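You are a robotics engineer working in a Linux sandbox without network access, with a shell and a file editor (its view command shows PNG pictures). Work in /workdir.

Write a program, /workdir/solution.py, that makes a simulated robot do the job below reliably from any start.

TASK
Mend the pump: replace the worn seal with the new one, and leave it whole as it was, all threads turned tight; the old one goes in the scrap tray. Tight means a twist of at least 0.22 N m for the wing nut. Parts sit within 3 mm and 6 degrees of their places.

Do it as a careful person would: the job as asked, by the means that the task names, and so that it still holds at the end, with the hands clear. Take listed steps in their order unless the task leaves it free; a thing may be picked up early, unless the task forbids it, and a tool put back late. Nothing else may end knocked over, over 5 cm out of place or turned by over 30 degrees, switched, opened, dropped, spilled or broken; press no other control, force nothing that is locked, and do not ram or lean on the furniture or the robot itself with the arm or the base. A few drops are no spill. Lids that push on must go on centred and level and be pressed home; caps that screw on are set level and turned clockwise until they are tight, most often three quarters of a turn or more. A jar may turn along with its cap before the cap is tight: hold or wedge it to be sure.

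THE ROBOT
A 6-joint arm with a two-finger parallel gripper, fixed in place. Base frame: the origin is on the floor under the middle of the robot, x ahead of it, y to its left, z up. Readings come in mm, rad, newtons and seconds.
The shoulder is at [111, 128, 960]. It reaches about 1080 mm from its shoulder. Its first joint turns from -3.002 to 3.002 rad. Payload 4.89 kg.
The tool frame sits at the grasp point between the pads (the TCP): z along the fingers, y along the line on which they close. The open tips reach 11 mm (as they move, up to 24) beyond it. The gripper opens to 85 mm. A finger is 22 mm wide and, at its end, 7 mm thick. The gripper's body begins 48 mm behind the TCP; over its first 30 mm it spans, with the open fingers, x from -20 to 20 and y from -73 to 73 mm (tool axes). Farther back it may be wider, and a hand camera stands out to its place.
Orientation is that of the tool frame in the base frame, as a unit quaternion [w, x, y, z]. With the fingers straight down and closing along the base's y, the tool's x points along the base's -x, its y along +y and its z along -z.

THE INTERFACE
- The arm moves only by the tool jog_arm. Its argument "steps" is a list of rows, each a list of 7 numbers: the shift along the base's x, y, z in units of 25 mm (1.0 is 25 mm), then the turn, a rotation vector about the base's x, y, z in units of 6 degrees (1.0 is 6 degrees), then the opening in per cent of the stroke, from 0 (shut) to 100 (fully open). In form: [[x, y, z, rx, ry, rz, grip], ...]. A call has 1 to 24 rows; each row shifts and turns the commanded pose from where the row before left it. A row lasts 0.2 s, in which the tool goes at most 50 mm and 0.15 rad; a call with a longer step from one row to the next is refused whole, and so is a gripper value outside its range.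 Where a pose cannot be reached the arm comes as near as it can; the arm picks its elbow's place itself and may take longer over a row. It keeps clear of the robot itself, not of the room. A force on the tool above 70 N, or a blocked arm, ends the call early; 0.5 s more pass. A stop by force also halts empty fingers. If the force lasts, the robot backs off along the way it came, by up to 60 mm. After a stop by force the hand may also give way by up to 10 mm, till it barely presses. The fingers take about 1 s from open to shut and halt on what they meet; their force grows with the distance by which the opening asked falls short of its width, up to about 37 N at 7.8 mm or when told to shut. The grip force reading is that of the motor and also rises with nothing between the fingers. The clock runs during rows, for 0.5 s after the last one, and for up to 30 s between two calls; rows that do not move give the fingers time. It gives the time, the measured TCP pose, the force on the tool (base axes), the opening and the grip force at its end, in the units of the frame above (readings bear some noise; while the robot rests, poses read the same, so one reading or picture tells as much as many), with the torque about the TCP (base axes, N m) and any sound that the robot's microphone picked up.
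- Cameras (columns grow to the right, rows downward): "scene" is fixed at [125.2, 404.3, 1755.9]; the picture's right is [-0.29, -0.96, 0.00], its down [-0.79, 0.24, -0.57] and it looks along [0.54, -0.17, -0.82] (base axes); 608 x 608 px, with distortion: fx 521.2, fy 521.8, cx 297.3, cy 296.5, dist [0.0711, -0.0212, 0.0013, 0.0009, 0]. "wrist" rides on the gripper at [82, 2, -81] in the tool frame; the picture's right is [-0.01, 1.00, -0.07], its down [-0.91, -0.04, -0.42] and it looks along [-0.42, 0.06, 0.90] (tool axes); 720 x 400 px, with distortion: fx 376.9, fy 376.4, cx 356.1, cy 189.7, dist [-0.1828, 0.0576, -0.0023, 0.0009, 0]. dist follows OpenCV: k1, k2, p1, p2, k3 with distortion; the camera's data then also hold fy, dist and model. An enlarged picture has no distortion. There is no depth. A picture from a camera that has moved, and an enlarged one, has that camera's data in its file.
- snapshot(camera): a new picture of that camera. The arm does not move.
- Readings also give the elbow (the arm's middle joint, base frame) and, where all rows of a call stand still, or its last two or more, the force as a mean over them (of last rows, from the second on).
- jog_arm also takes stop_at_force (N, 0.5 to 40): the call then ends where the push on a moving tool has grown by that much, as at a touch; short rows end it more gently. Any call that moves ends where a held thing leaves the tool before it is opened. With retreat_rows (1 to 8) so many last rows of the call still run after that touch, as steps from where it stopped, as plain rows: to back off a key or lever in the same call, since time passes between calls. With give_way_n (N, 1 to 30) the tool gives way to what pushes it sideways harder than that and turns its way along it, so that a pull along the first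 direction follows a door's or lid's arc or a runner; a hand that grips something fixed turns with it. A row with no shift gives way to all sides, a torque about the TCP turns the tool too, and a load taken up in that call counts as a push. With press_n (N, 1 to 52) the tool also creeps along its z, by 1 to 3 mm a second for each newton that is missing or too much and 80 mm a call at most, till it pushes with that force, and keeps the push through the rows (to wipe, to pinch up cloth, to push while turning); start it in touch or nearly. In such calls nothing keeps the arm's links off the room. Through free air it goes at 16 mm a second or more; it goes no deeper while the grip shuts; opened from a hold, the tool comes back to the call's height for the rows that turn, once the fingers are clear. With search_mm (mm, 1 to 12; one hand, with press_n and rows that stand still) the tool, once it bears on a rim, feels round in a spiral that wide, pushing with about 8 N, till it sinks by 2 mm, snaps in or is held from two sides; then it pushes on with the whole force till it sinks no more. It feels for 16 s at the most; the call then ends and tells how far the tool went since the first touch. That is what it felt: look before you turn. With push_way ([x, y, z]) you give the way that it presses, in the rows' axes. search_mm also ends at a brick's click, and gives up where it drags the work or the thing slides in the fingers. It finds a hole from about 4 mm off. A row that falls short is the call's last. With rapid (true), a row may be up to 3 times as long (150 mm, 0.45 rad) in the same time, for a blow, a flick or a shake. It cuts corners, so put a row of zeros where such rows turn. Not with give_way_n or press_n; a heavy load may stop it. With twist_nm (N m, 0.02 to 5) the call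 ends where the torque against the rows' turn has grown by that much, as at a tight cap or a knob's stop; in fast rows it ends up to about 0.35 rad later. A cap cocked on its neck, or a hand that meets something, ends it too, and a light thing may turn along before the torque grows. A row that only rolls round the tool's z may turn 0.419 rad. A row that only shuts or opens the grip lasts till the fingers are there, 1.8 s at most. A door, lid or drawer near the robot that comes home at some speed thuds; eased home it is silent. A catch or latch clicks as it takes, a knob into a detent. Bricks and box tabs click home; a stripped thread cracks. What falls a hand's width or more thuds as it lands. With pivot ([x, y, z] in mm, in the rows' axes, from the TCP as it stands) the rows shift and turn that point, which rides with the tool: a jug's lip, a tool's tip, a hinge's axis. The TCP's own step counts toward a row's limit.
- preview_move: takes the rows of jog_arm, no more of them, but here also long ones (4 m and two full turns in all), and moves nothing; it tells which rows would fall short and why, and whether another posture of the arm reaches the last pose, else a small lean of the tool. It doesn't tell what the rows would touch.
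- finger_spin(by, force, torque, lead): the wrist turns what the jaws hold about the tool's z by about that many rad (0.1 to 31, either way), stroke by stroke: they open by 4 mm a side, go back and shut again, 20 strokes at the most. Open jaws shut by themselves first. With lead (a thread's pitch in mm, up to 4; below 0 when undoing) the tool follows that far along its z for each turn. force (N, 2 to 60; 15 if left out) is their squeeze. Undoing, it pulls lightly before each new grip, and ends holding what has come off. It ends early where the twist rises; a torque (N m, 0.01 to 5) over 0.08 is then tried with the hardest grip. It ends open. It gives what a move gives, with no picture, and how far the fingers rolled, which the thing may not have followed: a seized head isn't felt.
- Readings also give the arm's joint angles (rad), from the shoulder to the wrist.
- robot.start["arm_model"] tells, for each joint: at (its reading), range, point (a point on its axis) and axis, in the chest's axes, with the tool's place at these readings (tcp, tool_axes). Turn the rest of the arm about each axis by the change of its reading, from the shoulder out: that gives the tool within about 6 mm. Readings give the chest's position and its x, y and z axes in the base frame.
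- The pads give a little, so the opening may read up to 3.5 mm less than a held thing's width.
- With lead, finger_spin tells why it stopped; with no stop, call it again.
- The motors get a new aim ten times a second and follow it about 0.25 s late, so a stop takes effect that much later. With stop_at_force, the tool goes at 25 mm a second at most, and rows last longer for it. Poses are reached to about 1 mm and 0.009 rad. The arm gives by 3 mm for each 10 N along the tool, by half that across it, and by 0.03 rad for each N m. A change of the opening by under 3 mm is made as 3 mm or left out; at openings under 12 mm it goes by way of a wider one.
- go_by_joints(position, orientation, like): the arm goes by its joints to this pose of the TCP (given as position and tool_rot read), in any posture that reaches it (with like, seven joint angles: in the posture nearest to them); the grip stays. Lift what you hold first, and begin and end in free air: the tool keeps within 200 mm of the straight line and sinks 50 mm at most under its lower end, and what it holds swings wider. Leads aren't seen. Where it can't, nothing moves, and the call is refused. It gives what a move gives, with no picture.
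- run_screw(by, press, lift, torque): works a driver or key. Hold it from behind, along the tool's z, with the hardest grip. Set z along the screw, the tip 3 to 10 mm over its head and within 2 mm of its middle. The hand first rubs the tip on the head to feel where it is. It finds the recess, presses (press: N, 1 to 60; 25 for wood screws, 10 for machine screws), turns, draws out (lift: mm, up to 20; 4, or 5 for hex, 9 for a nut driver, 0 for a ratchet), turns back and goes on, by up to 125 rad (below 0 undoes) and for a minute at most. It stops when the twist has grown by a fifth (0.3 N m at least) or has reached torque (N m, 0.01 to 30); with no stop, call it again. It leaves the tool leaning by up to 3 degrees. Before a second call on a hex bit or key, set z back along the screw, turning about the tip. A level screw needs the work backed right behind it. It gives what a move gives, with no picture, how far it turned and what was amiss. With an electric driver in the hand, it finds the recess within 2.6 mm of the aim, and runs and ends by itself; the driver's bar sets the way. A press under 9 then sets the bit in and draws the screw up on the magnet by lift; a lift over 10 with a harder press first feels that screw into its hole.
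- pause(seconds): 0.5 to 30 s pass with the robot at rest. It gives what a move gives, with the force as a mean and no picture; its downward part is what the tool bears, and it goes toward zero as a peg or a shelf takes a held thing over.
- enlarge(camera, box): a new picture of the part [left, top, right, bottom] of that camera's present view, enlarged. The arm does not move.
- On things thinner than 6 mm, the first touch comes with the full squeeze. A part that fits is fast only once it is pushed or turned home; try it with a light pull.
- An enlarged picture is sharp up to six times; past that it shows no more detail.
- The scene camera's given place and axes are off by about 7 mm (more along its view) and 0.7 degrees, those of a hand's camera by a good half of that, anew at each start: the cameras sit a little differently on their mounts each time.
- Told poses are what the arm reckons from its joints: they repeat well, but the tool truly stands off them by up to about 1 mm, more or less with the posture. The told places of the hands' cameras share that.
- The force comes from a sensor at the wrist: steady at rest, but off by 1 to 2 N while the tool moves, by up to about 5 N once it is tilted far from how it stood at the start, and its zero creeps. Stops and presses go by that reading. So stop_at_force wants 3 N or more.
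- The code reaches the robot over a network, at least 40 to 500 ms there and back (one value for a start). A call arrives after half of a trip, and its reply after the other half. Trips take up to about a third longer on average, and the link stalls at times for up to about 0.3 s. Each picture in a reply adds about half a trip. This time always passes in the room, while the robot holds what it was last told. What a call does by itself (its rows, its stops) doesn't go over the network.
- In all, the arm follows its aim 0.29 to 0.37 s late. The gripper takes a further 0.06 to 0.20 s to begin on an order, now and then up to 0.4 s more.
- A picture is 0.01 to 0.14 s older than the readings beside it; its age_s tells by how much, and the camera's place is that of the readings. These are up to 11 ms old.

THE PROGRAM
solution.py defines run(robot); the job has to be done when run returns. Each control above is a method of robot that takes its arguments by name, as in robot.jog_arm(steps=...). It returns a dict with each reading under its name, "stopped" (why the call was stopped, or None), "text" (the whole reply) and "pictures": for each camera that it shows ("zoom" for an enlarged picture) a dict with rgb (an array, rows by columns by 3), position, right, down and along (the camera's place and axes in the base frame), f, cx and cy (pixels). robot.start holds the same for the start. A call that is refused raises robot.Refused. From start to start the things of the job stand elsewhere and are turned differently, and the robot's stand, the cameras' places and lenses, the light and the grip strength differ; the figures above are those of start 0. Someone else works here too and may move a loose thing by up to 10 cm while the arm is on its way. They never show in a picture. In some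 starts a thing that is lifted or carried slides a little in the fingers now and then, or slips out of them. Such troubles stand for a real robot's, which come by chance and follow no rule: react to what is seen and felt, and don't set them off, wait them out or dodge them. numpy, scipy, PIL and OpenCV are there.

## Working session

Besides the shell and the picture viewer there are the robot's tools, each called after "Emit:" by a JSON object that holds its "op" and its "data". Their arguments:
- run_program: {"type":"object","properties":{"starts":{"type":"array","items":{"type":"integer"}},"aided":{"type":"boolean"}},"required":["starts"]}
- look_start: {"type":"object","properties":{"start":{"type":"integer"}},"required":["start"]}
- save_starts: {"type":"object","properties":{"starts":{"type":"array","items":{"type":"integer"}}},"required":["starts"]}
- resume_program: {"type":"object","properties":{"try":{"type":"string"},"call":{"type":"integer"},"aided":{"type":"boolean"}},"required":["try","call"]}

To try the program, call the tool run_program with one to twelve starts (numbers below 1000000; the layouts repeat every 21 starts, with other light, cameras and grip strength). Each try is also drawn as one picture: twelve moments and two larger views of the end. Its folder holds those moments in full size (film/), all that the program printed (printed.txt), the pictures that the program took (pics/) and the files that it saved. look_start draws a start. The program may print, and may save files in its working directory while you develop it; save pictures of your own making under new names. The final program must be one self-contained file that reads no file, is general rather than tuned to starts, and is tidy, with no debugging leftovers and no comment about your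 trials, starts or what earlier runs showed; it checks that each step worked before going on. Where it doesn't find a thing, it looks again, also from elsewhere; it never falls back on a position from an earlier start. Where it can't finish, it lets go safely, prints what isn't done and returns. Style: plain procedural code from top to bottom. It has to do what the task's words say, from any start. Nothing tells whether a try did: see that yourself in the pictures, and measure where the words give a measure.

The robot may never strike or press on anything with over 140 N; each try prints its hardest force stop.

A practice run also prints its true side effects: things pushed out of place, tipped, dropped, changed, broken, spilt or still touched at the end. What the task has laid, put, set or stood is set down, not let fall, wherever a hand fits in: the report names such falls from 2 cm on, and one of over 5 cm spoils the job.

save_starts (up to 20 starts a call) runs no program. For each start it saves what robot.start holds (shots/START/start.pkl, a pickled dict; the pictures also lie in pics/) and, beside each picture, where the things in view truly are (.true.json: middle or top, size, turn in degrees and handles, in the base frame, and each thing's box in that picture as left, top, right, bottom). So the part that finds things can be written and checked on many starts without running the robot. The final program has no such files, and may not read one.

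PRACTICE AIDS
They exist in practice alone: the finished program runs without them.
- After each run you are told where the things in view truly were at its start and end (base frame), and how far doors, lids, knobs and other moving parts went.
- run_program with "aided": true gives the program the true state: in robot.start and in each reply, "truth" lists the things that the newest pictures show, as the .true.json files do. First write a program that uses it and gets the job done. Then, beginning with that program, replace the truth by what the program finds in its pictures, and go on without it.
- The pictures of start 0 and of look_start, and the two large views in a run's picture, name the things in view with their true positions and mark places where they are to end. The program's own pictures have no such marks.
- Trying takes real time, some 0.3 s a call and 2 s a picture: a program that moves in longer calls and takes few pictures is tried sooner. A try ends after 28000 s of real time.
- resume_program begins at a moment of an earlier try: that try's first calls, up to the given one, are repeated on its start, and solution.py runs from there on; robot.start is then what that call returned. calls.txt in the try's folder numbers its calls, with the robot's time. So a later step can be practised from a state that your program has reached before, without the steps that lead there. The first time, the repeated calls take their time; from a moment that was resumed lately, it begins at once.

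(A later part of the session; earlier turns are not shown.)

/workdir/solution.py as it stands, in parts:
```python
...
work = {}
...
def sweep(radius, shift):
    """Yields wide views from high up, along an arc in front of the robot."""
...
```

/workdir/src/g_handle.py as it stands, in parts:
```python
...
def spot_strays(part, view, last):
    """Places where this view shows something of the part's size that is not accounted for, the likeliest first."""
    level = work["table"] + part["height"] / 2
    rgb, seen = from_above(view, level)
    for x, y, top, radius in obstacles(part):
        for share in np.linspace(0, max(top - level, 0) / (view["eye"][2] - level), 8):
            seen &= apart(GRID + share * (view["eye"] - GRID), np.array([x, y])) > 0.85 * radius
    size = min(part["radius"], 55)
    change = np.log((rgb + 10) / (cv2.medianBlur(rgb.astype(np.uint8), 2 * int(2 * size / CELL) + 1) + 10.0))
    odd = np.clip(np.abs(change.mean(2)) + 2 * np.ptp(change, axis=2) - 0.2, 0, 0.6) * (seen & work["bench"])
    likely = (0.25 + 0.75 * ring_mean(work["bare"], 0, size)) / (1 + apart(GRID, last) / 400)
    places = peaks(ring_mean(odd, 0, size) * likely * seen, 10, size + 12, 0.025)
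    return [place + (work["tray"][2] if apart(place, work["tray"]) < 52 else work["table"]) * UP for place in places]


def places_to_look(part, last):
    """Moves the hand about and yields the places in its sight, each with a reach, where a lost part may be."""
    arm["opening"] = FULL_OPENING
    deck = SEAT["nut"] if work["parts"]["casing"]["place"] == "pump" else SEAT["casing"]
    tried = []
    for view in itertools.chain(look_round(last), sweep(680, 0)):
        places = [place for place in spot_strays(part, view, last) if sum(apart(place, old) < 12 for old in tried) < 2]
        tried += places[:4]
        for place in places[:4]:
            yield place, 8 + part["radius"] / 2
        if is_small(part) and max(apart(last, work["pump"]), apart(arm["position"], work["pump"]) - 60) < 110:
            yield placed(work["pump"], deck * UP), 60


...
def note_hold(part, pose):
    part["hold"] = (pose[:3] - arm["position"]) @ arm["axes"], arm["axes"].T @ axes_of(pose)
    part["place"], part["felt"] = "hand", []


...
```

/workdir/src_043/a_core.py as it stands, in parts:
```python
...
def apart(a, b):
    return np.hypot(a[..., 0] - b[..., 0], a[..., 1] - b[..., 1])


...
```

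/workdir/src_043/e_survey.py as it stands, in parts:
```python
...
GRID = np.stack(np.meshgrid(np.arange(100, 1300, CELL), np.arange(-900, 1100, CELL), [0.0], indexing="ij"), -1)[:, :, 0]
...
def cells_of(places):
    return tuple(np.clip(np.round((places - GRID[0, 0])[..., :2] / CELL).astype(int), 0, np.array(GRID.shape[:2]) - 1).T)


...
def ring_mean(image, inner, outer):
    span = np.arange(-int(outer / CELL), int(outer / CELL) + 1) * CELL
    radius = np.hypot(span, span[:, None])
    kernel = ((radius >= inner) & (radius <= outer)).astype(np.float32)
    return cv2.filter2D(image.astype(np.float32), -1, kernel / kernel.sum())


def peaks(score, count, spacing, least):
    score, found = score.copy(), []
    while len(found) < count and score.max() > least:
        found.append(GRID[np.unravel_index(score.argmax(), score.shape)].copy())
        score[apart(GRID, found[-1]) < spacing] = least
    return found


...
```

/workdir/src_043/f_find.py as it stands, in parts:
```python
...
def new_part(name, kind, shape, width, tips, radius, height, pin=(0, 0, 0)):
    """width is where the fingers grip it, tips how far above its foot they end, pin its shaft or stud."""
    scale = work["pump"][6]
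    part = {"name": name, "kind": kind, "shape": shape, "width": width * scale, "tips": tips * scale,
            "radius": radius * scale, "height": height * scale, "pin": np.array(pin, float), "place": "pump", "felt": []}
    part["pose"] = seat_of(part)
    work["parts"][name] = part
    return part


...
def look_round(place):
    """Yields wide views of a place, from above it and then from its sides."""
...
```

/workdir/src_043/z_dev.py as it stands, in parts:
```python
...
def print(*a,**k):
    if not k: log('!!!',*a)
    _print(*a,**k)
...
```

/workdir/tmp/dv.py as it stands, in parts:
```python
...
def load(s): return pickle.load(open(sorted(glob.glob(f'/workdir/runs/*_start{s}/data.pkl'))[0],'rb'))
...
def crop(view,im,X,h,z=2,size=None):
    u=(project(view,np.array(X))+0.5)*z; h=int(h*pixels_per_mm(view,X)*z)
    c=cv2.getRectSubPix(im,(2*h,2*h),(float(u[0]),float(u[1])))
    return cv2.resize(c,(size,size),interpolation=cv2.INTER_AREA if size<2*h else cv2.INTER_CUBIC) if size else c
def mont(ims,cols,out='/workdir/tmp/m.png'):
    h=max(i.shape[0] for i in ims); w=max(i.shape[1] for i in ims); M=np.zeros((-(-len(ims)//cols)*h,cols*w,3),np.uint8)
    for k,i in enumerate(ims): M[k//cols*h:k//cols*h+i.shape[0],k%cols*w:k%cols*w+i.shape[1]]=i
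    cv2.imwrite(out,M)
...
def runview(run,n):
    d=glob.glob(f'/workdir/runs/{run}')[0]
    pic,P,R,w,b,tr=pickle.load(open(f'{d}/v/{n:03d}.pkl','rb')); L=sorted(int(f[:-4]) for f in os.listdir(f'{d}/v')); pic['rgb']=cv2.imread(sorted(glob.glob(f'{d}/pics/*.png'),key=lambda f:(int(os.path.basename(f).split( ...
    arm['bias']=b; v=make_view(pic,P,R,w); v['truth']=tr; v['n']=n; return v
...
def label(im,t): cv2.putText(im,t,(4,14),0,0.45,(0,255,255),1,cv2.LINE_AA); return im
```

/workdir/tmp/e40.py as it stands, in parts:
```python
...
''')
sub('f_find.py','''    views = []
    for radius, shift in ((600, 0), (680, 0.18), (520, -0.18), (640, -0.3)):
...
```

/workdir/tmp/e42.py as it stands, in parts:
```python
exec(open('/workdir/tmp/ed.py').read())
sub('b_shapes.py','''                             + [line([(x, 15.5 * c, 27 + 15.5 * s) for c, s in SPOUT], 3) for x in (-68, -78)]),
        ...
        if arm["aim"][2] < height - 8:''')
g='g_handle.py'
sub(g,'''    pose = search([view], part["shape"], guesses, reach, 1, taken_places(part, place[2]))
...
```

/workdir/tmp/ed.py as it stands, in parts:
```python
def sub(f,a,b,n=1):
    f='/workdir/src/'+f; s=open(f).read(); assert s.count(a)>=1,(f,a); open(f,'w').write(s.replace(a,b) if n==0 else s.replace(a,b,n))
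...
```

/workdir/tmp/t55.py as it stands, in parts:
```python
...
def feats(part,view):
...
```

```bash
cd /workdir && cat > tmp/t57.py <<'E'
exec(open('/workdir/tmp/dv.py').read())
F=pickle.load(open('/workdir/tmp/feats.pkl','rb'))+pickle.load(open('/workdir/tmp/feats112.pkl','rb'))
U=lambda b:np.unpackbits(b).reshape(GRID.shape[:2])>0
def old(odd,seen,wood,bare,bench,size,near): return ring_mean(odd*bench,0,size)*(0.25+0.75*ring_mean(bare,0,size))*near*seen,0.025
def iso(k,least=0.01):
    def f(odd,seen,wood,bare,bench,size,near):
        alone=1/(1+k*ring_mean(odd+0.2*~seen,1.4*size,1.4*size+20))
        return ring_mean(odd,0,size)*alone*(0.3+0.3*bench+0.4*ring_mean(bare,0,size))*near*seen,least
    return f
def wd(p,least=0.01):
    def f(odd,seen,wood,bare,bench,size,near):
        clear=ring_mean(seen&wood&(odd<0.1),1.4*size,1.4*size+20)
        return ring_mean(odd,0,size)*(clear**p+0.15*bench+0.3*ring_mean(bare,0,size))*near*seen,least
    return f
def plain(p,a=0.15,b=0.3,least=0.01):
    def f(odd,seen,wood,bare,bench,size,near):
        clear=ring_mean(seen&(odd<0.1),1.4*size,1.4*size+20)
        return ring_mean(odd,0,size)*(clear**p*(0.4+0.6*bench)+a*bench+b*ring_mean(bare,0,size))*near*seen,least
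    return f
M=dict(old=old,iso20=iso(20),wd4=wd(4),wd8=wd(8),plain8=plain(8))
if __name__=='__main__':
  R={k:[] for k in M}
  for f in F:
    a=(f['odd']/400.,U(f['seen']),U(f['wood']),U(f['bare']),U(f['bench']),f['size'],1/(1+apart(GRID,f['last'])/400))
    for k,m in M.items():
        s,least=m(*a); pl=peaks(s,12,f['size']+12,least)
        R[k].append(next((i for i,p in enumerate(pl) if apart(p,f['X'])<8+f['size']/2),12))
  for k in M: print(k,np.bincount(R[k],minlength=13),R[k][-4:])
  for i,f in enumerate(F):
    if max(R[k][i] for k in M)>3: print(i,f['id'],[R[k][i] for k in M],round(apart(f['X'],f['tray'])),round(apart(f['X'],f['pump'])))
E
time python3 tmp/t57.py
```

```text
old [88 41 19 14 11  8  6  5  5  4  8  2 13] [6, 2, 11, 5]
iso20 [197  18   0   2   1   2   1   0   0   0   0   0   3] [0, 0, 0, 0]
wd4 [152  12   2   2   2   2   6   9   5   1   5   6  20] [0, 0, 0, 0]
wd8 [149  16   8  10   8   4   6   5   5   7   2   0   4] [0, 0, 0, 0]
plain8 [189  20   5   2   0   2   0   0   0   2   0   0   4] [0, 0, 0, 0]
0 ('035_start210016', 298, 'worn seal') [8, 0, 11, 4, 0] 6 220
7 ('035_start210016', 306, 'worn seal') [10, 0, 12, 6, 0] 1 220
8 ('037_start210016', 312, 'worn seal') [8, 0, 8, 4, 0] 6 221
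11 ('037_start210016', 473, 'worn seal') [10, 0, 12, 3, 0] 1 222
17 ('037_start70', 246, 'worn seal') [6, 0, 8, 3, 0] 0 296
23 ('037_start70', 323, 'worn seal') [6, 0, 7, 4, 0] 0 296
24 ('037_start72', 258, 'worn seal') [5, 0, 7, 4, 0] 2 234
28 ('037_start73', 277, 'worn seal') [10, 0, 12, 9, 0] 3 288
33 ('037_start74', 270, 'worn seal') [10, 0, 10, 6, 0] 1 302
36 ('037_start74', 373, 'worn seal') [7, 0, 7, 5, 0] 2 302
40 ('037_start75', 245, 'worn seal') [12, 0, 12, 9, 0] 2 349
43 ('037_start76', 287, 'first wing nut') [5, 0, 0, 0, 0] 160 199
44 ('037_start76', 295, 'worn seal') [6, 0, 8, 3, 0] 3 295
45 ('037_start77', 258, 'second wing nut') [5, 0, 0, 0, 0] 154 141
47 ('037_start77', 266, 'worn seal') [12, 0, 12, 9, 0] 2 202
51 ('037_start78', 288, 'worn seal') [12, 0, 9, 5, 0] 3 411
52 ('037_start79', 298, 'worn seal') [9, 0, 10, 9, 0] 4 221
56 ('037_start79', 375, 'worn seal') [7, 5, 8, 6, 9] 0 221
59 ('037_start79', 458, 'worn seal') [12, 0, 12, 8, 0] 0 221
61 ('037_start79', 658, 'worn seal') [10, 0, 12, 7, 0] 0 221
63 ('037_start81', 210, 'new seal') [10, 6, 12, 10, 12] 551 219
68 ('037_start81', 245, 'new seal') [4, 1, 3, 2, 5] 551 219
72 ('037_start81', 307, 'worn seal') [3, 0, 5, 2, 0] 2 346
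76 ('037_start81', 552, 'worn seal') [4, 0, 4, 1, 0] 0 347
78 ('039_start71', 244, 'casing') [12, 5, 11, 8, 9] 237 489
80 ('039_start71', 256, 'casing') [11, 12, 12, 12, 12] 237 489
87 ('039_start71', 281, 'first wing nut') [1, 1, 0, 1, 5] 182 215
95 ('039_start82', 267, 'worn seal') [9, 0, 11, 6, 0] 3 311
98 ('039_start83', 252, 'worn seal') [12, 0, 12, 7, 0] 2 231
100 ('039_start84', 297, 'new seal') [4, 0, 12, 12, 1] 257 271
102 ('039_start84', 307, 'new seal') [4, 0, 1, 3, 2] 257 271
104 ('039_start84', 307, 'worn seal') [4, 0, 7, 1, 0] 6 202
105 ('039_start84', 690, 'worn seal') [2, 0, 7, 1, 0] 1 201
110 ('039_start85', 226, 'first wing nut') [4, 1, 1, 1, 1] 144 140
111 ('039_start85', 234, 'worn seal') [7, 0, 6, 3, 0] 4 228
116 ('039_start86', 244, 'worn seal') [3, 0, 6, 3, 0] 0 228
121 ('039_start87', 272, 'worn seal') [8, 0, 10, 7, 0] 2 238
131 ('039_start88', 280, 'worn seal') [9, 0, 10, 6, 0] 3 209
138 ('039_start88', 296, 'worn seal') [3, 0, 6, 4, 0] 0 208
141 ('039_start89', 261, 'worn seal') [5, 0, 7, 3, 0] 5 319
142 ('039_start90', 308, 'third wing nut') [5, 1, 1, 1, 1] 155 139
144 ('039_start90', 308, 'first wing nut') [9, 12, 3, 9, 12] 399 164
145 ('039_start90', 308, 'worn seal') [7, 1, 7, 3, 1] 1 235
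146 ('039_start90', 689, 'worn seal') [8, 0, 11, 6, 0] 1 236
149 ('039_start91', 243, 'worn seal') [4, 0, 4, 2, 0] 3 295
155 ('039_start92', 292, 'worn seal') [12, 0, 12, 7, 0] 2 387
162 ('039_start92', 311, 'worn seal') [7, 0, 10, 5, 0] 1 387
163 ('042_start100', 303, 'worn seal') [4, 0, 6, 4, 0] 4 221
164 ('042_start101', 255, 'third wing nut') [12, 12, 12, 12, 12] 336 159
165 ('042_start101', 263, 'worn seal') [10, 0, 11, 3, 0] 3 178
168 ('042_start102', 254, 'worn seal') [5, 0, 7, 4, 0] 4 348
170 ('042_start102', 564, 'worn seal') [8, 0, 8, 4, 0] 2 348
174 ('042_start103', 283, 'worn seal') [6, 0, 6, 3, 0] 2 312
176 ('042_start104', 271, 'worn seal') [4, 0, 5, 2, 0] 1 232
177 ('042_start93', 261, 'worn seal') [6, 0, 7, 5, 0] 3 234
179 ('042_start94', 268, 'second wing nut') [4, 0, 0, 0, 0] 156 139
180 ('042_start94', 276, 'worn seal') [12, 0, 12, 12, 0] 2 285
181 ('042_start95', 184, 'new seal') [12, 0, 12, 8, 1] 520 238
182 ('042_start95', 190, 'new seal') [1, 0, 12, 8, 1] 520 238
185 ('042_start95', 211, 'new seal') [0, 1, 11, 8, 2] 520 238
191 ('042_start95', 312, 'worn seal') [12, 0, 12, 10, 0] 2 301
196 ('042_start96', 245, 'worn seal') [12, 0, 12, 7, 0] 1 349
203 ('042_start97', 232, 'second wing nut') [1, 4, 1, 1, 1] 525 238
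208 ('042_start97', 344, 'third wing nut') [5, 0, 0, 0, 0] 146 188
209 ('042_start97', 352, 'worn seal') [10, 0, 12, 9, 0] 3 293
213 ('042_start98', 269, 'worn seal') [12, 0, 12, 9, 0] 1 202
219 ('042_start99', 292, 'worn seal') [4, 0, 6, 2, 0] 1 411
220 ('112', 656, 'nut') [6, 0, 0, 0, 0] 201 222
222 ('112', 669, 'nut') [11, 0, 0, 0, 0] 201 222
223 ('112', 675, 'nut') [5, 0, 0, 0, 0] 201 222
real	0m39.666s
user	0m35.302s
sys	0m4.391s
```

```bash
cd /workdir && cat > tmp/t58.py <<'E'
__name__='x'
exec(open('/workdir/tmp/t57.py').read())
ims=[]
for i in (56,63,78,80,144,164,203):
    f=F[i]; v=runview(*f['id'][:2]); im=v['rgb'][...,::-1].copy()
    ims.append(label(crop(v,im,f['X'],3*f['size']+20,1,220),str(i)))
    print(i,ring_mean(f['odd']/400.,0,f['size'])[cells_of(f['X'])])
mont(ims,7)
sc=[]
for f in F:
    a=(f['odd']/400.,U(f['seen']),U(f['wood']),U(f['bare']),U(f['bench']),f['size'],1/(1+apart(GRID,f['last'])/400))
    sc.append(iso(20)(*a)[0][apart(GRID,f['X'])<10].max())
print(np.sort(sc)[:20]*100,np.median(sc))
E
python3 tmp/t58.py
```

```text
56 0.507973
63 0.5330406
78 0.4877319
80 0.51825887
144 0.2770918
164 0.16557373
203 0.33250007
[3.57 4.6  4.63 5.15 5.52 5.98 6.07 6.35 7.11 7.35 7.51 7.87 7.91 8.37 8.57 8.63 8.68 8.94 8.96 9.12] 0.1912329769033757
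```

View /workdir/tmp/m.png

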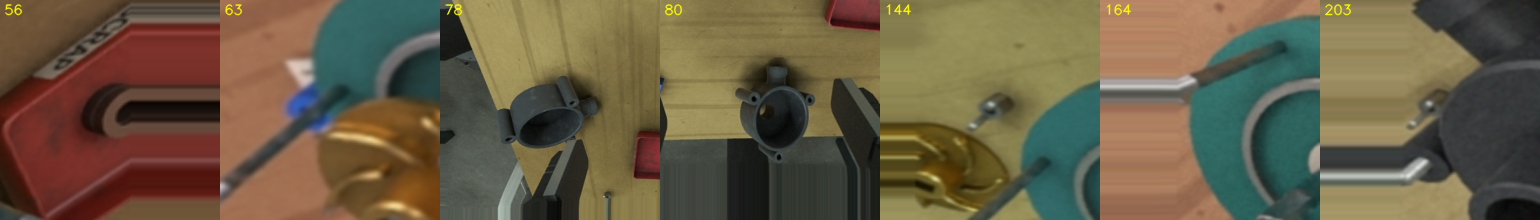

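```bash
cd /workdir && cat > tmp/t59.py <<'E'
src=open('/workdir/tmp/t57.py').read()
a,b=src.split("if __name__")
exec(a)
def iso2(k,w,b0):
    def f(odd,seen,wood,bare,bench,size,near):
        alone=1/(1+k*ring_mean(np.where(seen&bench,odd,0.2),1.4*size,1.4*size+20))
        return ring_mean(odd*(w+(1-w)*bench),0,size)*alone*(b0+(1-b0)*ring_mean(bare,0,size))*near*seen,0.01
    return f
def iso3(k,w,b0):
    def f(odd,seen,wood,bare,bench,size,near):
        alone=1/(1+k*ring_mean(np.where(seen,odd,0.2),1.4*size,1.4*size+20))
        return ring_mean(odd*(w+(1-w)*bench),0,size)*alone*(b0+(1-b0)*ring_mean(bare,0,size))*near*seen,0.01
    return f
def iso4(k,w):
    def f(odd,seen,wood,bare,bench,size,near):
        alone=1/(1+k/size*ring_mean(np.where(seen,odd,0.2),1.4*size,1.4*size+20))
        return ring_mean(odd*(w+(0.6-w)*bench+0.4*bare),0,size)*alone*near*seen,0.01
    return f
M=dict(iso20=iso(20),b=iso2(20,0.4,0.6),c=iso3(20,0.4,0.6),d=iso4(300,0.25),e=iso4(200,0.25))
exec("if __name__"+b)
E
python3 tmp/t59.py
```

```text
iso20 [197  18   0   2   1   2   1   0   0   0   0   0   3] [0, 0, 0, 0]
b [197  18   1   1   2   1   1   0   1   0   0   0   2] [0, 0, 0, 0]
c [197  18   0   2   2   1   1   0   0   0   1   0   2] [0, 0, 0, 0]
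d [203  13   1   1   2   0   1   1   0   0   0   0   2] [0, 0, 0, 0]
e [202  14   1   1   1   2   0   0   0   0   0   0   3] [0, 0, 0, 0]
56 ('037_start79', 375, 'worn seal') [5, 5, 5, 4, 3] 0 221
63 ('037_start81', 210, 'new seal') [6, 6, 6, 6, 5] 551 219
78 ('039_start71', 244, 'casing') [5, 4, 4, 3, 12] 237 489
80 ('039_start71', 256, 'casing') [12, 8, 10, 7, 5] 237 489
144 ('039_start90', 308, 'first wing nut') [12, 12, 12, 12, 12] 399 164
164 ('042_start101', 255, 'third wing nut') [12, 12, 12, 12, 12] 336 159
203 ('042_start97', 232, 'second wing nut') [4, 4, 4, 4, 4] 525 238
```

```bash
cd /workdir && cat > tmp/e60.py <<'E'
exec(open('/workdir/tmp/ed.py').read())
sub('g_handle.py','''    odd = np.clip(np.abs(change.mean(2)) + 2 * np.ptp(change, axis=2) - 0.2, 0, 0.6) * (seen & work["bench"])
    likely = (0.25 + 0.75 * ring_mean(work["bare"], 0, size)) / (1 + apart(GRID, last) / 400)
    places = peaks(ring_mean(odd, 0, size) * likely * seen, 10, size + 12, 0.025)
''','''    odd = np.clip(np.abs(change.mean(2)) + 2 * np.ptp(change, axis=2) - 0.2, 0, 0.6) * seen
    spot = ring_mean(odd * (0.25 + 0.35 * work["bench"] + 0.4 * work["bare"]), 0, size) * seen
    # A stray part stands alone, unlike a piece of a rim or of a larger thing.
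    alone = 1 / (1 + 300 / size * ring_mean(np.where(seen, odd, 0.2), 1.4 * size, 1.4 * size + 20))
    places = peaks(spot * alone / (1 + apart(GRID, last) / 400), 14, size + 12, 0.01)
''')
sub('g_handle.py','''    tried = []
    for view in itertools.chain(look_round(last), sweep(680, 0)):
        places = [place for place in spot_strays(part, view, last) if sum(apart(place, old) < 12 for old in tried) < 2]
        tried += places[:4]
''','''    for view in itertools.chain(look_round(last), sweep(680, 0)):
        places = spot_strays(part, view, last)
        # After two close looks a place makes way for the less likely ones.
        places.sort(key=lambda place: sum(apart(place, old) < 12 for old in part["tried"]) // 2)
        part["tried"] += places[:4]
''')
sub('g_handle.py','''    part["place"], part["felt"] = "hand", []
''','''    part.update(place="hand", felt=[], tried=[])
''')
sub('f_find.py','''            "radius": radius * scale, "height": height * scale, "pin": np.array(pin, float), "place": "pump", "felt": []}
''','''            "radius": radius * scale, "height": height * scale, "pin": np.array(pin, float),
            "place": "pump", "felt": [], "tried": []}
''')
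E
python3 tmp/e60.py && cat src/[a-y]_*.py > solution.py && python3 -c "import ast;ast.parse(open('/workdir/solution.py').read())" && diff final_043.py solution.py; cat src/b_shapes.py | sed -n 1,120p; sed -n 215,270p src/f_find.py
```

```text
658c658,659
<             "radius": radius * scale, "height": height * scale, "pin": np.array(pin, float), "place": "pump", "felt": []}
---
>             "radius": radius * scale, "height": height * scale, "pin": np.array(pin, float),
>             "place": "pump", "felt": [], "tried": []}
1014,1016c1015,1019
<     odd = np.clip(np.abs(change.mean(2)) + 2 * np.ptp(change, axis=2) - 0.2, 0, 0.6) * (seen & work["bench"])
<     likely = (0.25 + 0.75 * ring_mean(work["bare"], 0, size)) / (1 + apart(GRID, last) / 400)
<     places = peaks(ring_mean(odd, 0, size) * likely * seen, 10, size + 12, 0.025)
---
>     odd = np.clip(np.abs(change.mean(2)) + 2 * np.ptp(change, axis=2) - 0.2, 0, 0.6) * seen
>     spot = ring_mean(odd * (0.25 + 0.35 * work["bench"] + 0.4 * work["bare"]), 0, size) * seen
>     # A stray part stands alone, unlike a piece of a rim or of a larger thing.
>     alone = 1 / (1 + 300 / size * ring_mean(np.where(seen, odd, 0.2), 1.4 * size, 1.4 * size + 20))
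>     places = peaks(spot * alone / (1 + apart(GRID, last) / 400), 14, size + 12, 0.01)
1024d1026
<     tried = []
1026,1027c1028,1031
<         places = [place for place in spot_strays(part, view, last) if sum(apart(place, old) < 12 for old in tried) < 2]
<         tried += places[:4]
---
>         places = spot_strays(part, view, last)
>         # After two close looks a place makes way for the less likely ones.
>         places.sort(key=lambda place: sum(apart(place, old) < 12 for old in part["tried"]) // 2)
>         part["tried"] += places[:4]
1099c1103
<     part["place"], part["felt"] = "hand", []
---
>     part.update(place="hand", felt=[], tried=[])

# The parts at scale 1, each about its own foot. The pump's x points at the stud opposite the spout.
STUDS = 60.3 * heading(np.arange(3) * TURN / 3)
SEAT = {"seal": 124.3, "spring": 138.6, "impeller": 152.9, "casing": 121.0, "nut": 176.0}
SHAFT_TOP, STUD_TOP, INLET_TOP = 172.0, 185.0, 204.0
WING = [(5.3, 11), (9.2, 19.3), (11, 20.7), (14.5, 20.7), (16.6, 19), (17.3, 16), (16, 7), (7.5, 2.5)]
SPOUT = [(np.cos(a), np.sin(a)) for a in np.linspace(0, np.pi, 9)]
SHAFT = [(4, 4.1), (-4, 4.1), (-5.5, 2), (-5.9, 0), (-5.5, -2), (-4, -4.1), (4, -4.1), (5.5, -2), (5.9, 0),
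         (5.5, 2), (4, 4.1)]

# A shape looks the same again after a turn by its "repeat"; rings have none.
# "sides" are the ways (tilt, height of the foot, rolls) in which it can lie when it has fallen over.
NUT = {"edges": np.vstack([circle(7.35, 11), circle(3.35, 11), circle(7.35, 0)]
                          + [line([(i * x, y, z) for x, z in WING], 2) for i in (1, -1) for y in (1.8, -1.8)]),
       "solids": [tube(3.35, 7.35, 0, 10.8)]
       + [tube(0, 1.9, x / 2, min(2 * x, 20), (i * x, 0)) for i in (1, -1) for x in range(7, 17, 2)],
       "repeat": np.pi,
       "sides": [(0.73, 5.2, (1.57,)), (1.57, 7.35, (-0.3, 0, 0.3)), (2.09, 11.9, (0,)), (3.14, 20.7, (0,))]}
CASING = {"edges": np.vstack([circle(51.45, 52.3), circle(49.4, 54.9), circle(20.85, 82.05), circle(14.3, 83)]
                             + [circle(radius, 55, stud) for stud in STUDS for radius in (9.9, 3.9)]
                             + [line([(x, 15.5 * c, 27 + 15.5 * s) for c, s in SPOUT], 3) for x in (-68, -78)]
                             + [circle(50.4, 0), circle(46.3, 0)]
                             + [circle(radius, 0, stud) for stud in STUDS for radius in (9.3, 3.9)]),
          "solids": [tube(0, 51.45, 0, 52), tube(14.3, 20.85, 50, 82), tube(0, 16, 12, 27, (-70, 0))]
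          + [tube(3.9, 9.9, 0, 54.8, stud) for stud in STUDS],
          "repeat": TURN / 3,
          "sides": [(1.57, 51.45, (1.33, 1.81)), (2.37, 74.2, (1.36, 1.78)), (2.52, 79.7, (1.15, 1.99)), (3.14, 83, (0,))]}
IMPELLER = {"edges": np.vstack([circle(40.8, 2.8), circle(12.45, 20.2), rectangle(12.7, 8.9, 20.9, 0.7)]),
            "solids": [tube(0, 12.45, 0, 20)], "repeat": np.pi, "sides": []}
SPRING = {"edges": np.vstack([circle(13.55, 14.3), circle(6.6, 14.3), circle(13.55, 0)]),
          "solids": [tube(6.6, 13.55, 0, 14.1)], "repeat": 0, "sides": [(1.57, 13.55, (0,))]}
SEAL = {"edges": np.vstack([circle(14.4, 14.3), circle(7.3, 14.3), circle(14.4, 0)]),
        "solids": [tube(7.3, 14.4, 0, 14.1)], "repeat": 0, "sides": [(1.57, 14.4, (0,))]}
BARE_STUD = {"edges": np.vstack([circle(9.9, 0), circle(3.9, 0), circle(2.1, 9)]), "solids": [tube(0, 3.2, 0, 8.5)]}
WHOLE_PUMP = {"edges": np.vstack([circle(70.6, 120), circle(51.45, 173.3), circle(49.4, 175.9),
                                  circle(20.85, 203.05), circle(14.3, INLET_TOP)]),
              "solids": [tube(0, 51.45, 121, 173), tube(14.3, 20.85, 170, 203), tube(0, 17, 132, 165, (-65, 0))]
              + [tube(0, 9, 121, 190, stud) for stud in STUDS]}
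PIN_TOPS = {"edges": np.vstack([line([(x, y, SHAFT_TOP) for x, y in SHAFT], 1.2)]
                               + [circle(2.1, STUD_TOP, stud) for stud in STUDS]), "solids": []}
OPEN_PUMP = {"edges": np.vstack([circle(70.6, 120), circle(40.7, 124.2), circle(45.35, 123.1), PIN_TOPS["edges"]]),
             "solids": [tube(0, 14, 121, 150)] + [tube(0, 3, 121, 184, stud) for stud in STUDS]}

    if work["pump lost"]:
        raise RuntimeError("the pump is not where it was")


def shaft_axes():
    """Hand axes over the pump that keep the fingers between the studs and the wrist near mid-roll."""
    top = placed(work["pump"], INLET_TOP * UP)
    return min((pointing_down(work["pump"][5] + a) for a in (0, np.pi)), key=lambda axes: abs(roll_of(top, axes)))


def go_over_pump():
    arm["opening"] = 70
    travel(placed(work["pump"], INLET_TOP * UP) + 85 * UP, shaft_axes())


def look_at_pump():
    go_over_pump()
    check_pump()


def find_pump_again():
    for view in look_round(work["pump"]):
        before = work["pump"]
        note_pump(match_pump(view, 130, 2)[1])
        if track_pump(8):
            look_at_pump()
            return
        note_pump(before)
    raise RuntimeError("the pump was not found again")
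```

Emit:
{"op": "run_program", "data": {"starts": [112,117,118,119,120,121,122,123,124,125,126,127]}}

```text
start 112: the program ran to its end; ended at 1331 s after 703 calls; force stops 0; side effects: none; picture: runs/045_start112/film.png
truly, at the start (base frame, mm): pool pump motor middle [805.0, 197.0, 833.0], turned 3.0 degrees; new seal middle [963.0, 15.0, 754.0], turned -72.0 degrees; pump casing middle [805.0, 188.0, 899.0], turned 3.0 degrees; wing nut middle [802.0, 251.0, 922.0], turned 167.0 degrees; wing nut middle [756.0, 162.0, 923.0], turned 59.0 degrees; wing nut middle [856.0, 167.0, 923.0], turned 18.0 degrees; tray top [676.0, 460.0, 749.0], turned -63.0 degrees
truly, at the end (base frame, mm): pool pump motor middle [805.0, 196.0, 833.0], turned 2.0 degrees; pump casing middle [805.0, 188.0, 899.0], turned 2.0 degrees; wing nut middle [803.0, 250.0, 922.0], turned -107.0 degrees; wing nut middle [756.0, 163.0, 922.0], turned -146.0 degrees; wing nut middle [856.0, 166.0, 922.0], turned -162.0 degrees; worn seal middle [676.0, 460.0, 756.0], turned -60.0 degrees; tray top [676.0, 460.0, 749.0], turned -63.0 degrees; scrap tray middle [676.0, 460.0, 757.0], turned -63.0 degrees; bearing box middle [386.0, 613.0, 753.0], turned -93.0 degrees
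While trying to take off the first wing nut: the first wing nut slipped out of the fingers.
While trying to fit the casing: the casing slipped out of the fingers.
The third wing nut is tight at 0.41 N m.
The second wing nut is tight at 0.43 N m.
The first wing nut is tight at 0.44 N m.
The pump is mended.

start 117: the program ran to its end; ended at 1449 s after 806 calls; force stops 0; side effects: none; picture: runs/045_start117/film.png
truly, at the start (base frame, mm): pool pump motor middle [713.0, 358.0, 818.0], turned -114.0 degrees; new seal middle [857.0, 248.0, 744.0], turned 156.0 degrees; pump casing middle [705.0, 361.0, 880.0], turned -114.0 degrees; wing nut middle [759.0, 338.0, 902.0], turned 22.0 degrees; wing nut middle [704.0, 412.0, 902.0], turned -84.0 degrees; wing nut middle [667.0, 327.0, 901.0], turned -114.0 degrees; tray top [500.0, 639.0, 739.0], turned -41.0 degrees
truly, at the end (base frame, mm): pool pump motor middle [713.0, 357.0, 818.0], turned -115.0 degrees; pump casing middle [706.0, 360.0, 880.0], turned -114.0 degrees; worn seal middle [500.0, 639.0, 746.0], turned -45.0 degrees; tray top [500.0, 639.0, 739.0], turned -41.0 degrees; scrap tray middle [500.0, 639.0, 748.0], turned -41.0 degrees
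While trying to take off the second wing nut: the second wing nut slipped out of the fingers.
While trying to take off the second wing nut: the second wing nut is not where it was.
While trying to take off the casing: the casing slipped out of the fingers.
The third wing nut is tight at 0.38 N m.
The second wing nut is tight at 0.47 N m.
The first wing nut is tight at 0.68 N m.
The pump is mended.

start 118: the program ran to its end; ended at 1371 s after 791 calls; force stops 0; side effects: none; picture: runs/045_start118/film.png
truly, at the start (base frame, mm): pool pump motor middle [763.0, 230.0, 833.0], turned -45.0 degrees; new seal middle [1097.0, 88.0, 758.0], turned 43.0 degrees; pump casing middle [757.0, 224.0, 897.0], turned -45.0 degrees; wing nut middle [799.0, 266.0, 918.0], turned -45.0 degrees; wing nut middle [708.0, 242.0, 918.0], turned -45.0 degrees; wing nut middle [774.0, 174.0, 918.0], turned -45.0 degrees; tray top [649.0, 499.0, 754.0], turned -30.0 degrees
truly, at the end (base frame, mm): pool pump motor middle [765.0, 226.0, 833.0], turned -47.0 degrees; pump casing middle [760.0, 220.0, 896.0], turned -47.0 degrees; wing nut middle [803.0, 261.0, 918.0], turned -95.0 degrees; wing nut middle [711.0, 240.0, 918.0], turned 44.0 degrees; wing nut middle [775.0, 171.0, 918.0], turned 18.0 degrees; worn seal middle [649.0, 500.0, 760.0], turned -60.0 degrees; tray top [649.0, 499.0, 754.0], turned -30.0 degrees; scrap tray middle [649.0, 499.0, 762.0], turned -30.0 degrees; bearing box middle [351.0, 609.0, 758.0], turned -31.0 degrees
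truly, parts that move: white mailer right inner wall turns from 90 (shut) to 0 (open) degrees: 0 at the start, 0 to 0 on the way, 0 at the end; white mailer right wall top turns from 90 (shut) to 0 (open) degrees: 0 at the start, 0 to 0 on the way, 0 at the end; white mailer right back ear turns from 90 (shut) to 0 (open) degrees: 0 at the start, 0 to 0 on the way, 0 at the end; white mailer right lid wing turns from 90 (shut) to 0 (open) degrees: 0 at the start, 0 to 0 on the way, 0 at the end; white mailer right outer wall turns from 90 (shut) to 0 (open) degrees: 0 at the start, 0 to 0 on the way, 0 at the end; white mailer right front ear turns from 90 (shut) to 0 (open) degrees: -0 at the start, -0 to -0 on the way, -0 at the end
While trying to take off the third wing nut: the third wing nut slipped out of the fingers.
The third wing nut is tight at 0.37 N m.
While trying to fit and tighten the second wing nut: the second wing nut slipped out of the fingers.
The second wing nut is tight at 0.40 N m.
The first wing nut is tight at 0.40 N m.
The pump is mended.

start 119: the program ran to its end; ended at 1192 s after 690 calls; force stops 0; side effects: none; picture: runs/045_start119/film.png
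truly, at the start (base frame, mm): pool pump motor middle [767.0, 447.0, 823.0], turned -123.0 degrees; new seal middle [892.0, 237.0, 745.0], turned -47.0 degrees; brass impeller middle [764.0, 449.0, 889.0], turned -123.0 degrees; pump casing middle [760.0, 452.0, 888.0], turned -123.0 degrees; wing nut middle [811.0, 418.0, 912.0], turned 55.0 degrees; wing nut middle [767.0, 505.0, 910.0], turned -123.0 degrees; wing nut middle [713.0, 424.0, 910.0], turned -123.0 degrees; tray top [618.0, 591.0, 740.0], turned -55.0 degrees
truly, at the end (base frame, mm): pool pump motor middle [767.0, 447.0, 823.0], turned -124.0 degrees; pump casing middle [760.0, 451.0, 888.0], turned -124.0 degrees; wing nut middle [811.0, 417.0, 910.0], turned -145.0 degrees; wing nut middle [768.0, 505.0, 910.0], turned 59.0 degrees; wing nut middle [714.0, 424.0, 910.0], turned 22.0 degrees; worn seal middle [620.0, 591.0, 747.0], turned -61.0 degrees; tray top [618.0, 591.0, 740.0], turned -55.0 degrees; scrap tray middle [618.0, 591.0, 748.0], turned -55.0 degrees; carbon brush box middle [422.0, 791.0, 745.0], turned -48.0 degrees
truly, parts that move: white mailer right inner wall turns from 90 (shut) to 0 (open) degrees: 0 at the start, 0 to 0 on the way, 0 at the end; white mailer right wall top turns from 90 (shut) to 0 (open) degrees: 0 at the start, 0 to 0 on the way, 0 at the end; white mailer right outer wall turns from 90 (shut) to 0 (open) degrees: 0 at the start, 0 to 0 on the way, 0 at the end; white mailer right front ear turns from 90 (shut) to 0 (open) degrees: -0 at the start, -0 to -0 on the way, -0 at the end; white mailer right back ear turns from 90 (shut) to 0 (open) degrees: 0 at the start, 0 to 0 on the way, 0 at the end
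The third wing nut is tight at 0.39 N m.
The second wing nut is tight at 0.47 N m.
The first wing nut is tight at 0.37 N m.
The pump is mended.

start 120: the program ran to its end; ended at 1454 s after 770 calls; force stops 0; side effects: none; picture: runs/045_start120/film.png
truly, at the start (base frame, mm): pool pump motor middle [791.0, -23.0, 831.0], turned 4.0 degrees; new seal middle [1009.0, -6.0, 746.0], turned -100.0 degrees; pump casing middle [792.0, -32.0, 901.0], turned 4.0 degrees; wing nut middle [788.0, 35.0, 927.0], turned 33.0 degrees; wing nut middle [741.0, -60.0, 928.0], turned 19.0 degrees; wing nut middle [847.0, -53.0, 927.0], turned 147.0 degrees; tray top [721.0, 379.0, 741.0], turned -77.0 degrees
truly, at the end (base frame, mm): pool pump motor middle [794.0, -23.0, 831.0], turned 3.0 degrees; pump casing middle [795.0, -32.0, 901.0], turned 3.0 degrees; wing nut middle [790.0, 35.0, 926.0], turned -99.0 degrees; wing nut middle [743.0, -60.0, 926.0], turned -100.0 degrees; wing nut middle [848.0, -54.0, 926.0], turned -139.0 degrees; worn seal middle [720.0, 380.0, 748.0], turned 104.0 degrees; tray top [721.0, 379.0, 741.0], turned -77.0 degrees; scrap tray middle [721.0, 379.0, 749.0], turned -77.0 degrees
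truly, parts that move: white mailer right inner wall turns from 90 (shut) to 0 (open) degrees: 0 at the start, 0 to 0 on the way, 0 at the end; white mailer right wall top turns from 90 (shut) to 0 (open) degrees: 0 at the start, 0 to 0 on the way, 0 at the end; white mailer right outer wall turns from 90 (shut) to 0 (open) degrees: 0 at the start, 0 to 0 on the way, 0 at the end; white mailer right back ear turns from 90 (shut) to 0 (open) degrees: 0 at the start, 0 to 0 on the way, 0 at the end; white mailer right front ear turns from 90 (shut) to 0 (open) degrees: -0 at the start, -0 to -0 on the way, -0 at the end; white mailer right lid wing turns from 90 (shut) to 0 (open) degrees: 0 at the start, 0 to 0 on the way, 0 at the end
While trying to fit and tighten the third wing nut: the third wing nut sits askew in the fingers.
The third wing nut is tight at 0.38 N m.
The second wing nut is tight at 0.37 N m.
The first wing nut is tight at 0.41 N m.
The pump is mended.

start 121: the program ran to its end; ended at 1462 s after 704 calls; force stops 0; side effects: none; picture: runs/045_start121/film.png
truly, at the start (base frame, mm): pool pump motor middle [812.0, -249.0, 832.0], turned -119.0 degrees; new seal middle [784.0, -598.0, 753.0], turned -74.0 degrees; pump casing middle [805.0, -244.0, 898.0], turned -119.0 degrees; wing nut middle [859.0, -275.0, 922.0], turned -18.0 degrees; wing nut middle [808.0, -190.0, 922.0], turned -46.0 degrees; wing nut middle [760.0, -276.0, 920.0], turned -119.0 degrees; tray top [918.0, -54.0, 748.0], turned -90.0 degrees
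truly, at the end (base frame, mm): pool pump motor middle [812.0, -249.0, 832.0], turned -119.0 degrees; pump casing middle [804.0, -245.0, 898.0], turned -119.0 degrees; wing nut middle [859.0, -275.0, 921.0], turned -149.0 degrees; wing nut middle [807.0, -190.0, 921.0], turned 39.0 degrees; wing nut middle [760.0, -277.0, 920.0], turned -6.0 degrees; worn seal middle [918.0, -54.0, 755.0], turned -105.0 degrees; tray top [918.0, -54.0, 748.0], turned -90.0 degrees; scrap tray middle [918.0, -54.0, 757.0], turned -90.0 degrees; bearing box middle [800.0, 245.0, 752.0], turned -73.0 degrees
truly, parts that move: white mailer right inner wall turns from 90 (shut) to 0 (open) degrees: 0 at the start, 0 to 0 on the way, 0 at the end; white mailer right wall top turns from 90 (shut) to 0 (open) degrees: 0 at the start, 0 to 0 on the way, 0 at the end; white mailer right outer wall turns from 90 (shut) to 0 (open) degrees: 0 at the start, 0 to 0 on the way, 0 at the end; white mailer right front ear turns from 90 (shut) to 0 (open) degrees: -0 at the start, -0 to -0 on the way, -0 at the end; white mailer right back ear turns from 90 (shut) to 0 (open) degrees: 0 at the start, 0 to 0 on the way, 0 at the end
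The third wing nut is tight at 0.39 N m.
The second wing nut is tight at 0.38 N m.
The first wing nut is tight at 0.40 N m.
The pump is mended.

start 122: the program ran to its end; ended at 1247 s after 675 calls; force stops 0; side effects: none; picture: runs/045_start122/film.png
truly, at the start (base frame, mm): pool pump motor middle [866.0, 197.0, 839.0], turned -5.0 degrees; new seal middle [1102.0, 175.0, 756.0], turned -172.0 degrees; pump casing middle [865.0, 188.0, 908.0], turned -5.0 degrees; wing nut middle [871.0, 254.0, 932.0], turned -5.0 degrees; wing nut middle [811.0, 169.0, 933.0], turned 79.0 degrees; wing nut middle [915.0, 159.0, 933.0], turned -79.0 degrees; tray top [785.0, 353.0, 751.0], turned 77.0 degrees
truly, at the end (base frame, mm): pool pump motor middle [866.0, 197.0, 839.0], turned -5.0 degrees; pump casing middle [866.0, 189.0, 908.0], turned -5.0 degrees; wing nut middle [871.0, 254.0, 932.0], turned -161.0 degrees; wing nut middle [811.0, 169.0, 932.0], turned -142.0 degrees; wing nut middle [915.0, 159.0, 932.0], turned -14.0 degrees; worn seal middle [785.0, 353.0, 758.0], turned -75.0 degrees; tray top [785.0, 353.0, 751.0], turned 77.0 degrees; scrap tray middle [785.0, 353.0, 759.0], turned 77.0 degrees; pump leaflet middle [1120.0, 427.0, 875.0], turned -48.0 degrees
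truly, parts that move: white mailer right inner wall turns from 90 (shut) to 0 (open) degrees: 0 at the start, 0 to 0 on the way, 0 at the end
The third wing nut is tight at 0.44 N m.
The second wing nut is tight at 0.42 N m.
The first wing nut is tight at 0.42 N m.
The pump is mended.

start 123: the program ran to its end; ended at 1094 s after 641 calls; force stops 0; side effects: none; picture: runs/045_start123/film.png
truly, at the start (base frame, mm): pool pump motor middle [826.0, -194.0, 822.0], turned -86.0 degrees; new seal middle [871.0, -408.0, 746.0], turned -63.0 degrees; pump casing middle [817.0, -195.0, 886.0], turned -86.0 degrees; wing nut middle [878.0, -191.0, 909.0], turned 137.0 degrees; wing nut middle [792.0, -148.0, 908.0], turned 2.0 degrees; wing nut middle [798.0, -244.0, 908.0], turned -86.0 degrees; tray top [905.0, 142.0, 741.0], turned -99.0 degrees
truly, at the end (base frame, mm): pool pump motor middle [826.0, -194.0, 822.0], turned -87.0 degrees; pump casing middle [818.0, -194.0, 886.0], turned -87.0 degrees; wing nut middle [878.0, -191.0, 908.0], turned -111.0 degrees; wing nut middle [792.0, -148.0, 908.0], turned -113.0 degrees; wing nut middle [798.0, -244.0, 908.0], turned 20.0 degrees; worn seal middle [906.0, 142.0, 748.0], turned -90.0 degrees; tray top [905.0, 142.0, 741.0], turned -99.0 degrees; scrap tray middle [905.0, 142.0, 749.0], turned -99.0 degrees; carbon brush box middle [792.0, 456.0, 746.0], turned -102.0 degrees
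The third wing nut is tight at 0.39 N m.
The second wing nut is tight at 0.40 N m.
The first wing nut is tight at 0.41 N m.
The pump is mended.

start 124: the program ran to its end; ended at 1565 s after 734 calls; force stops 0; side effects: none; picture: runs/045_start124/film.png
truly, at the start (base frame, mm): pool pump motor middle [696.0, 403.0, 824.0], turned -11.0 degrees; new seal middle [867.0, 239.0, 748.0], turned -123.0 degrees; pump casing middle [694.0, 395.0, 888.0], turned -11.0 degrees; wing nut middle [705.0, 454.0, 911.0], turned 17.0 degrees; wing nut middle [643.0, 381.0, 911.0], turned -124.0 degrees; wing nut middle [737.0, 364.0, 910.0], turned -11.0 degrees; tray top [504.0, 646.0, 743.0], turned -33.0 degrees
truly, at the end (base frame, mm): pool pump motor middle [695.0, 403.0, 824.0], turned -11.0 degrees; pump casing middle [693.0, 395.0, 888.0], turned -11.0 degrees; wing nut middle [705.0, 454.0, 910.0], turned 79.0 degrees; wing nut middle [642.0, 382.0, 910.0], turned 64.0 degrees; wing nut middle [736.0, 364.0, 910.0], turned -125.0 degrees; worn seal middle [504.0, 646.0, 750.0], turned -45.0 degrees; tray top [504.0, 646.0, 743.0], turned -33.0 degrees; scrap tray middle [504.0, 646.0, 751.0], turned -33.0 degrees
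While trying to fit the new seal: the new seal does not go home.
The third wing nut is tight at 0.37 N m.
The second wing nut is tight at 0.37 N m.
The first wing nut is tight at 0.42 N m.
The pump is mended.

start 125: the program ran to its end; ended at 1170 s after 646 calls; force stops 0; side effects: none; picture: runs/045_start125/film.png
truly, at the start (base frame, mm): pool pump motor middle [731.0, 471.0, 831.0], turned -101.0 degrees; new seal middle [918.0, 149.0, 749.0], turned -49.0 degrees; pump casing middle [722.0, 473.0, 899.0], turned -101.0 degrees; wing nut middle [785.0, 461.0, 922.0], turned -101.0 degrees; wing nut middle [709.0, 528.0, 922.0], turned -101.0 degrees; wing nut middle [689.0, 428.0, 922.0], turned -101.0 degrees; tray top [545.0, 613.0, 744.0], turned -40.0 degrees
truly, at the end (base frame, mm): pool pump motor middle [731.0, 471.0, 831.0], turned -101.0 degrees; pump casing middle [722.0, 473.0, 899.0], turned -101.0 degrees; wing nut middle [785.0, 461.0, 922.0], turned 175.0 degrees; wing nut middle [709.0, 528.0, 922.0], turned -173.0 degrees; wing nut middle [689.0, 428.0, 922.0], turned 149.0 degrees; worn seal middle [545.0, 613.0, 751.0], turned -45.0 degrees; tray top [545.0, 613.0, 744.0], turned -40.0 degrees; scrap tray middle [545.0, 613.0, 752.0], turned -40.0 degrees; carbon brush box middle [325.0, 780.0, 749.0], turned -6.0 degrees; bearing box middle [188.0, 668.0, 761.0], turned -96.0 degrees
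The third wing nut is tight at 0.39 N m.
The second wing nut is tight at 0.43 N m.
The first wing nut is tight at 0.38 N m.
The pump is mended.

start 126: the program ran to its end; ended at 589 s after 308 calls; force stops 0; side effects: none; picture: runs/045_start126/film.png
truly, at the start (base frame, mm): pool pump motor middle [609.0, 415.0, 838.0], turned -69.0 degrees; new seal middle [874.0, 371.0, 752.0], turned 120.0 degrees; brass impeller middle [605.0, 414.0, 911.0], turned -69.0 degrees; pump casing middle [600.0, 412.0, 910.0], turned -69.0 degrees; wing nut middle [664.0, 436.0, 935.0], turned -69.0 degrees; wing nut middle [557.0, 454.0, 936.0], turned 61.0 degrees; wing nut middle [595.0, 352.0, 935.0], turned -69.0 degrees; tray top [722.0, 578.0, 746.0], turned -50.0 degrees
truly, at the end (base frame, mm): pool pump motor middle [608.0, 573.0, 838.0], turned 101.0 degrees; new seal middle [874.0, 371.0, 752.0], turned 120.0 degrees; pump casing middle [618.0, 575.0, 910.0], turned 101.0 degrees; wing nut middle [477.0, 525.0, 753.0], turned 0.0 degrees; wing nut middle [355.0, 607.0, 753.0], turned 45.0 degrees; wing nut middle [632.0, 633.0, 935.0], turned 100.0 degrees; tray top [734.0, 587.0, 746.0], turned -60.0 degrees; scrap tray middle [734.0, 587.0, 754.0], turned -60.0 degrees; seal card middle [863.0, 353.0, 743.0], turned -6.0 degrees; pump leaflet middle [968.0, 676.0, 875.0], turned -29.0 degrees
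truly, parts that move: white mailer right inner wall turns from 90 (shut) to 0 (open) degrees: 0 at the start, 0 to 0 on the way, 0 at the end; white mailer right wall top turns from 90 (shut) to 0 (open) degrees: 0 at the start, 0 to 0 on the way, 0 at the end
While trying to take off the second wing nut: the second wing nut slipped out of the fingers.
While trying to take off the second wing nut: the surface under the second wing nut was not felt where it should be.
While trying to take off the third wing nut: the pump is not where it was.
While trying to take off the third wing nut: the pump was not found again.
While trying to take off the third wing nut: the pump was not found again.
While trying to take off the third wing nut: the pump was not found again.
While trying to take off the third wing nut: the pump was not found again.
While trying to take off the third wing nut: the pump was not found again.
While trying to take off the third wing nut: the pump was not found again.
While trying to take off the third wing nut: the pump was not found again.
While trying to take off the third wing nut: the pump was not found again.
While trying to take off the third wing nut: the pump was not found again.
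Not done: take off the third wing nut; take off the casing; take off the impeller; take off the spring; put the worn seal in the scrap tray; fit the new seal; fit the spring; fit the impeller; fit the casing; fit and tighten the third wing nut; fit and tighten the second wing nut; fit and tighten the first wing nut; make sure that the worn seal is still in the scrap tray.

start 127: the program ran to its end; ended at 1106 s after 614 calls; force stops 0; side effects: none; picture: runs/045_start127/film.png
truly, at the start (base frame, mm): pool pump motor middle [805.0, 371.0, 835.0], turned -69.0 degrees; new seal middle [889.0, 147.0, 755.0], turned -42.0 degrees; pump casing middle [796.0, 368.0, 903.0], turned -69.0 degrees; wing nut middle [856.0, 391.0, 928.0], turned 122.0 degrees; wing nut middle [756.0, 406.0, 926.0], turned -69.0 degrees; wing nut middle [792.0, 312.0, 928.0], turned 73.0 degrees; tray top [621.0, 509.0, 749.0], turned -52.0 degrees
truly, at the end (base frame, mm): pool pump motor middle [805.0, 371.0, 835.0], turned -69.0 degrees; pump casing middle [797.0, 368.0, 903.0], turned -69.0 degrees; wing nut middle [856.0, 391.0, 926.0], turned -27.0 degrees; wing nut middle [756.0, 407.0, 926.0], turned 155.0 degrees; wing nut middle [792.0, 312.0, 926.0], turned -58.0 degrees; worn seal middle [622.0, 509.0, 756.0], turned -60.0 degrees; tray top [621.0, 509.0, 749.0], turned -52.0 degrees; scrap tray middle [621.0, 509.0, 757.0], turned -52.0 degrees; carbon brush box middle [396.0, 758.0, 774.0], turned 65.0 degrees
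truly, parts that move: white mailer right inner wall turns from 90 (shut) to 0 (open) degrees: 0 at the start, 0 to 0 on the way, 0 at the end; white mailer right lid wing turns from 90 (shut) to 0 (open) degrees: 0 at the start, 0 to 0 on the way, 0 at the end; white mailer right back ear turns from 90 (shut) to 0 (open) degrees: 0 at the start, 0 to 0 on the way, 0 at the end; white mailer right wall top turns from 90 (shut) to 0 (open) degrees: 0 at the start, 0 to 0 on the way, 0 at the end; white mailer right outer wall turns from 90 (shut) to 0 (open) degrees: 0 at the start, 0 to 0 on the way, 0 at the end
The third wing nut is tight at 0.44 N m.
The second wing nut is tight at 0.40 N m.
The first wing nut is tight at 0.40 N m.
The pump is mended.
```

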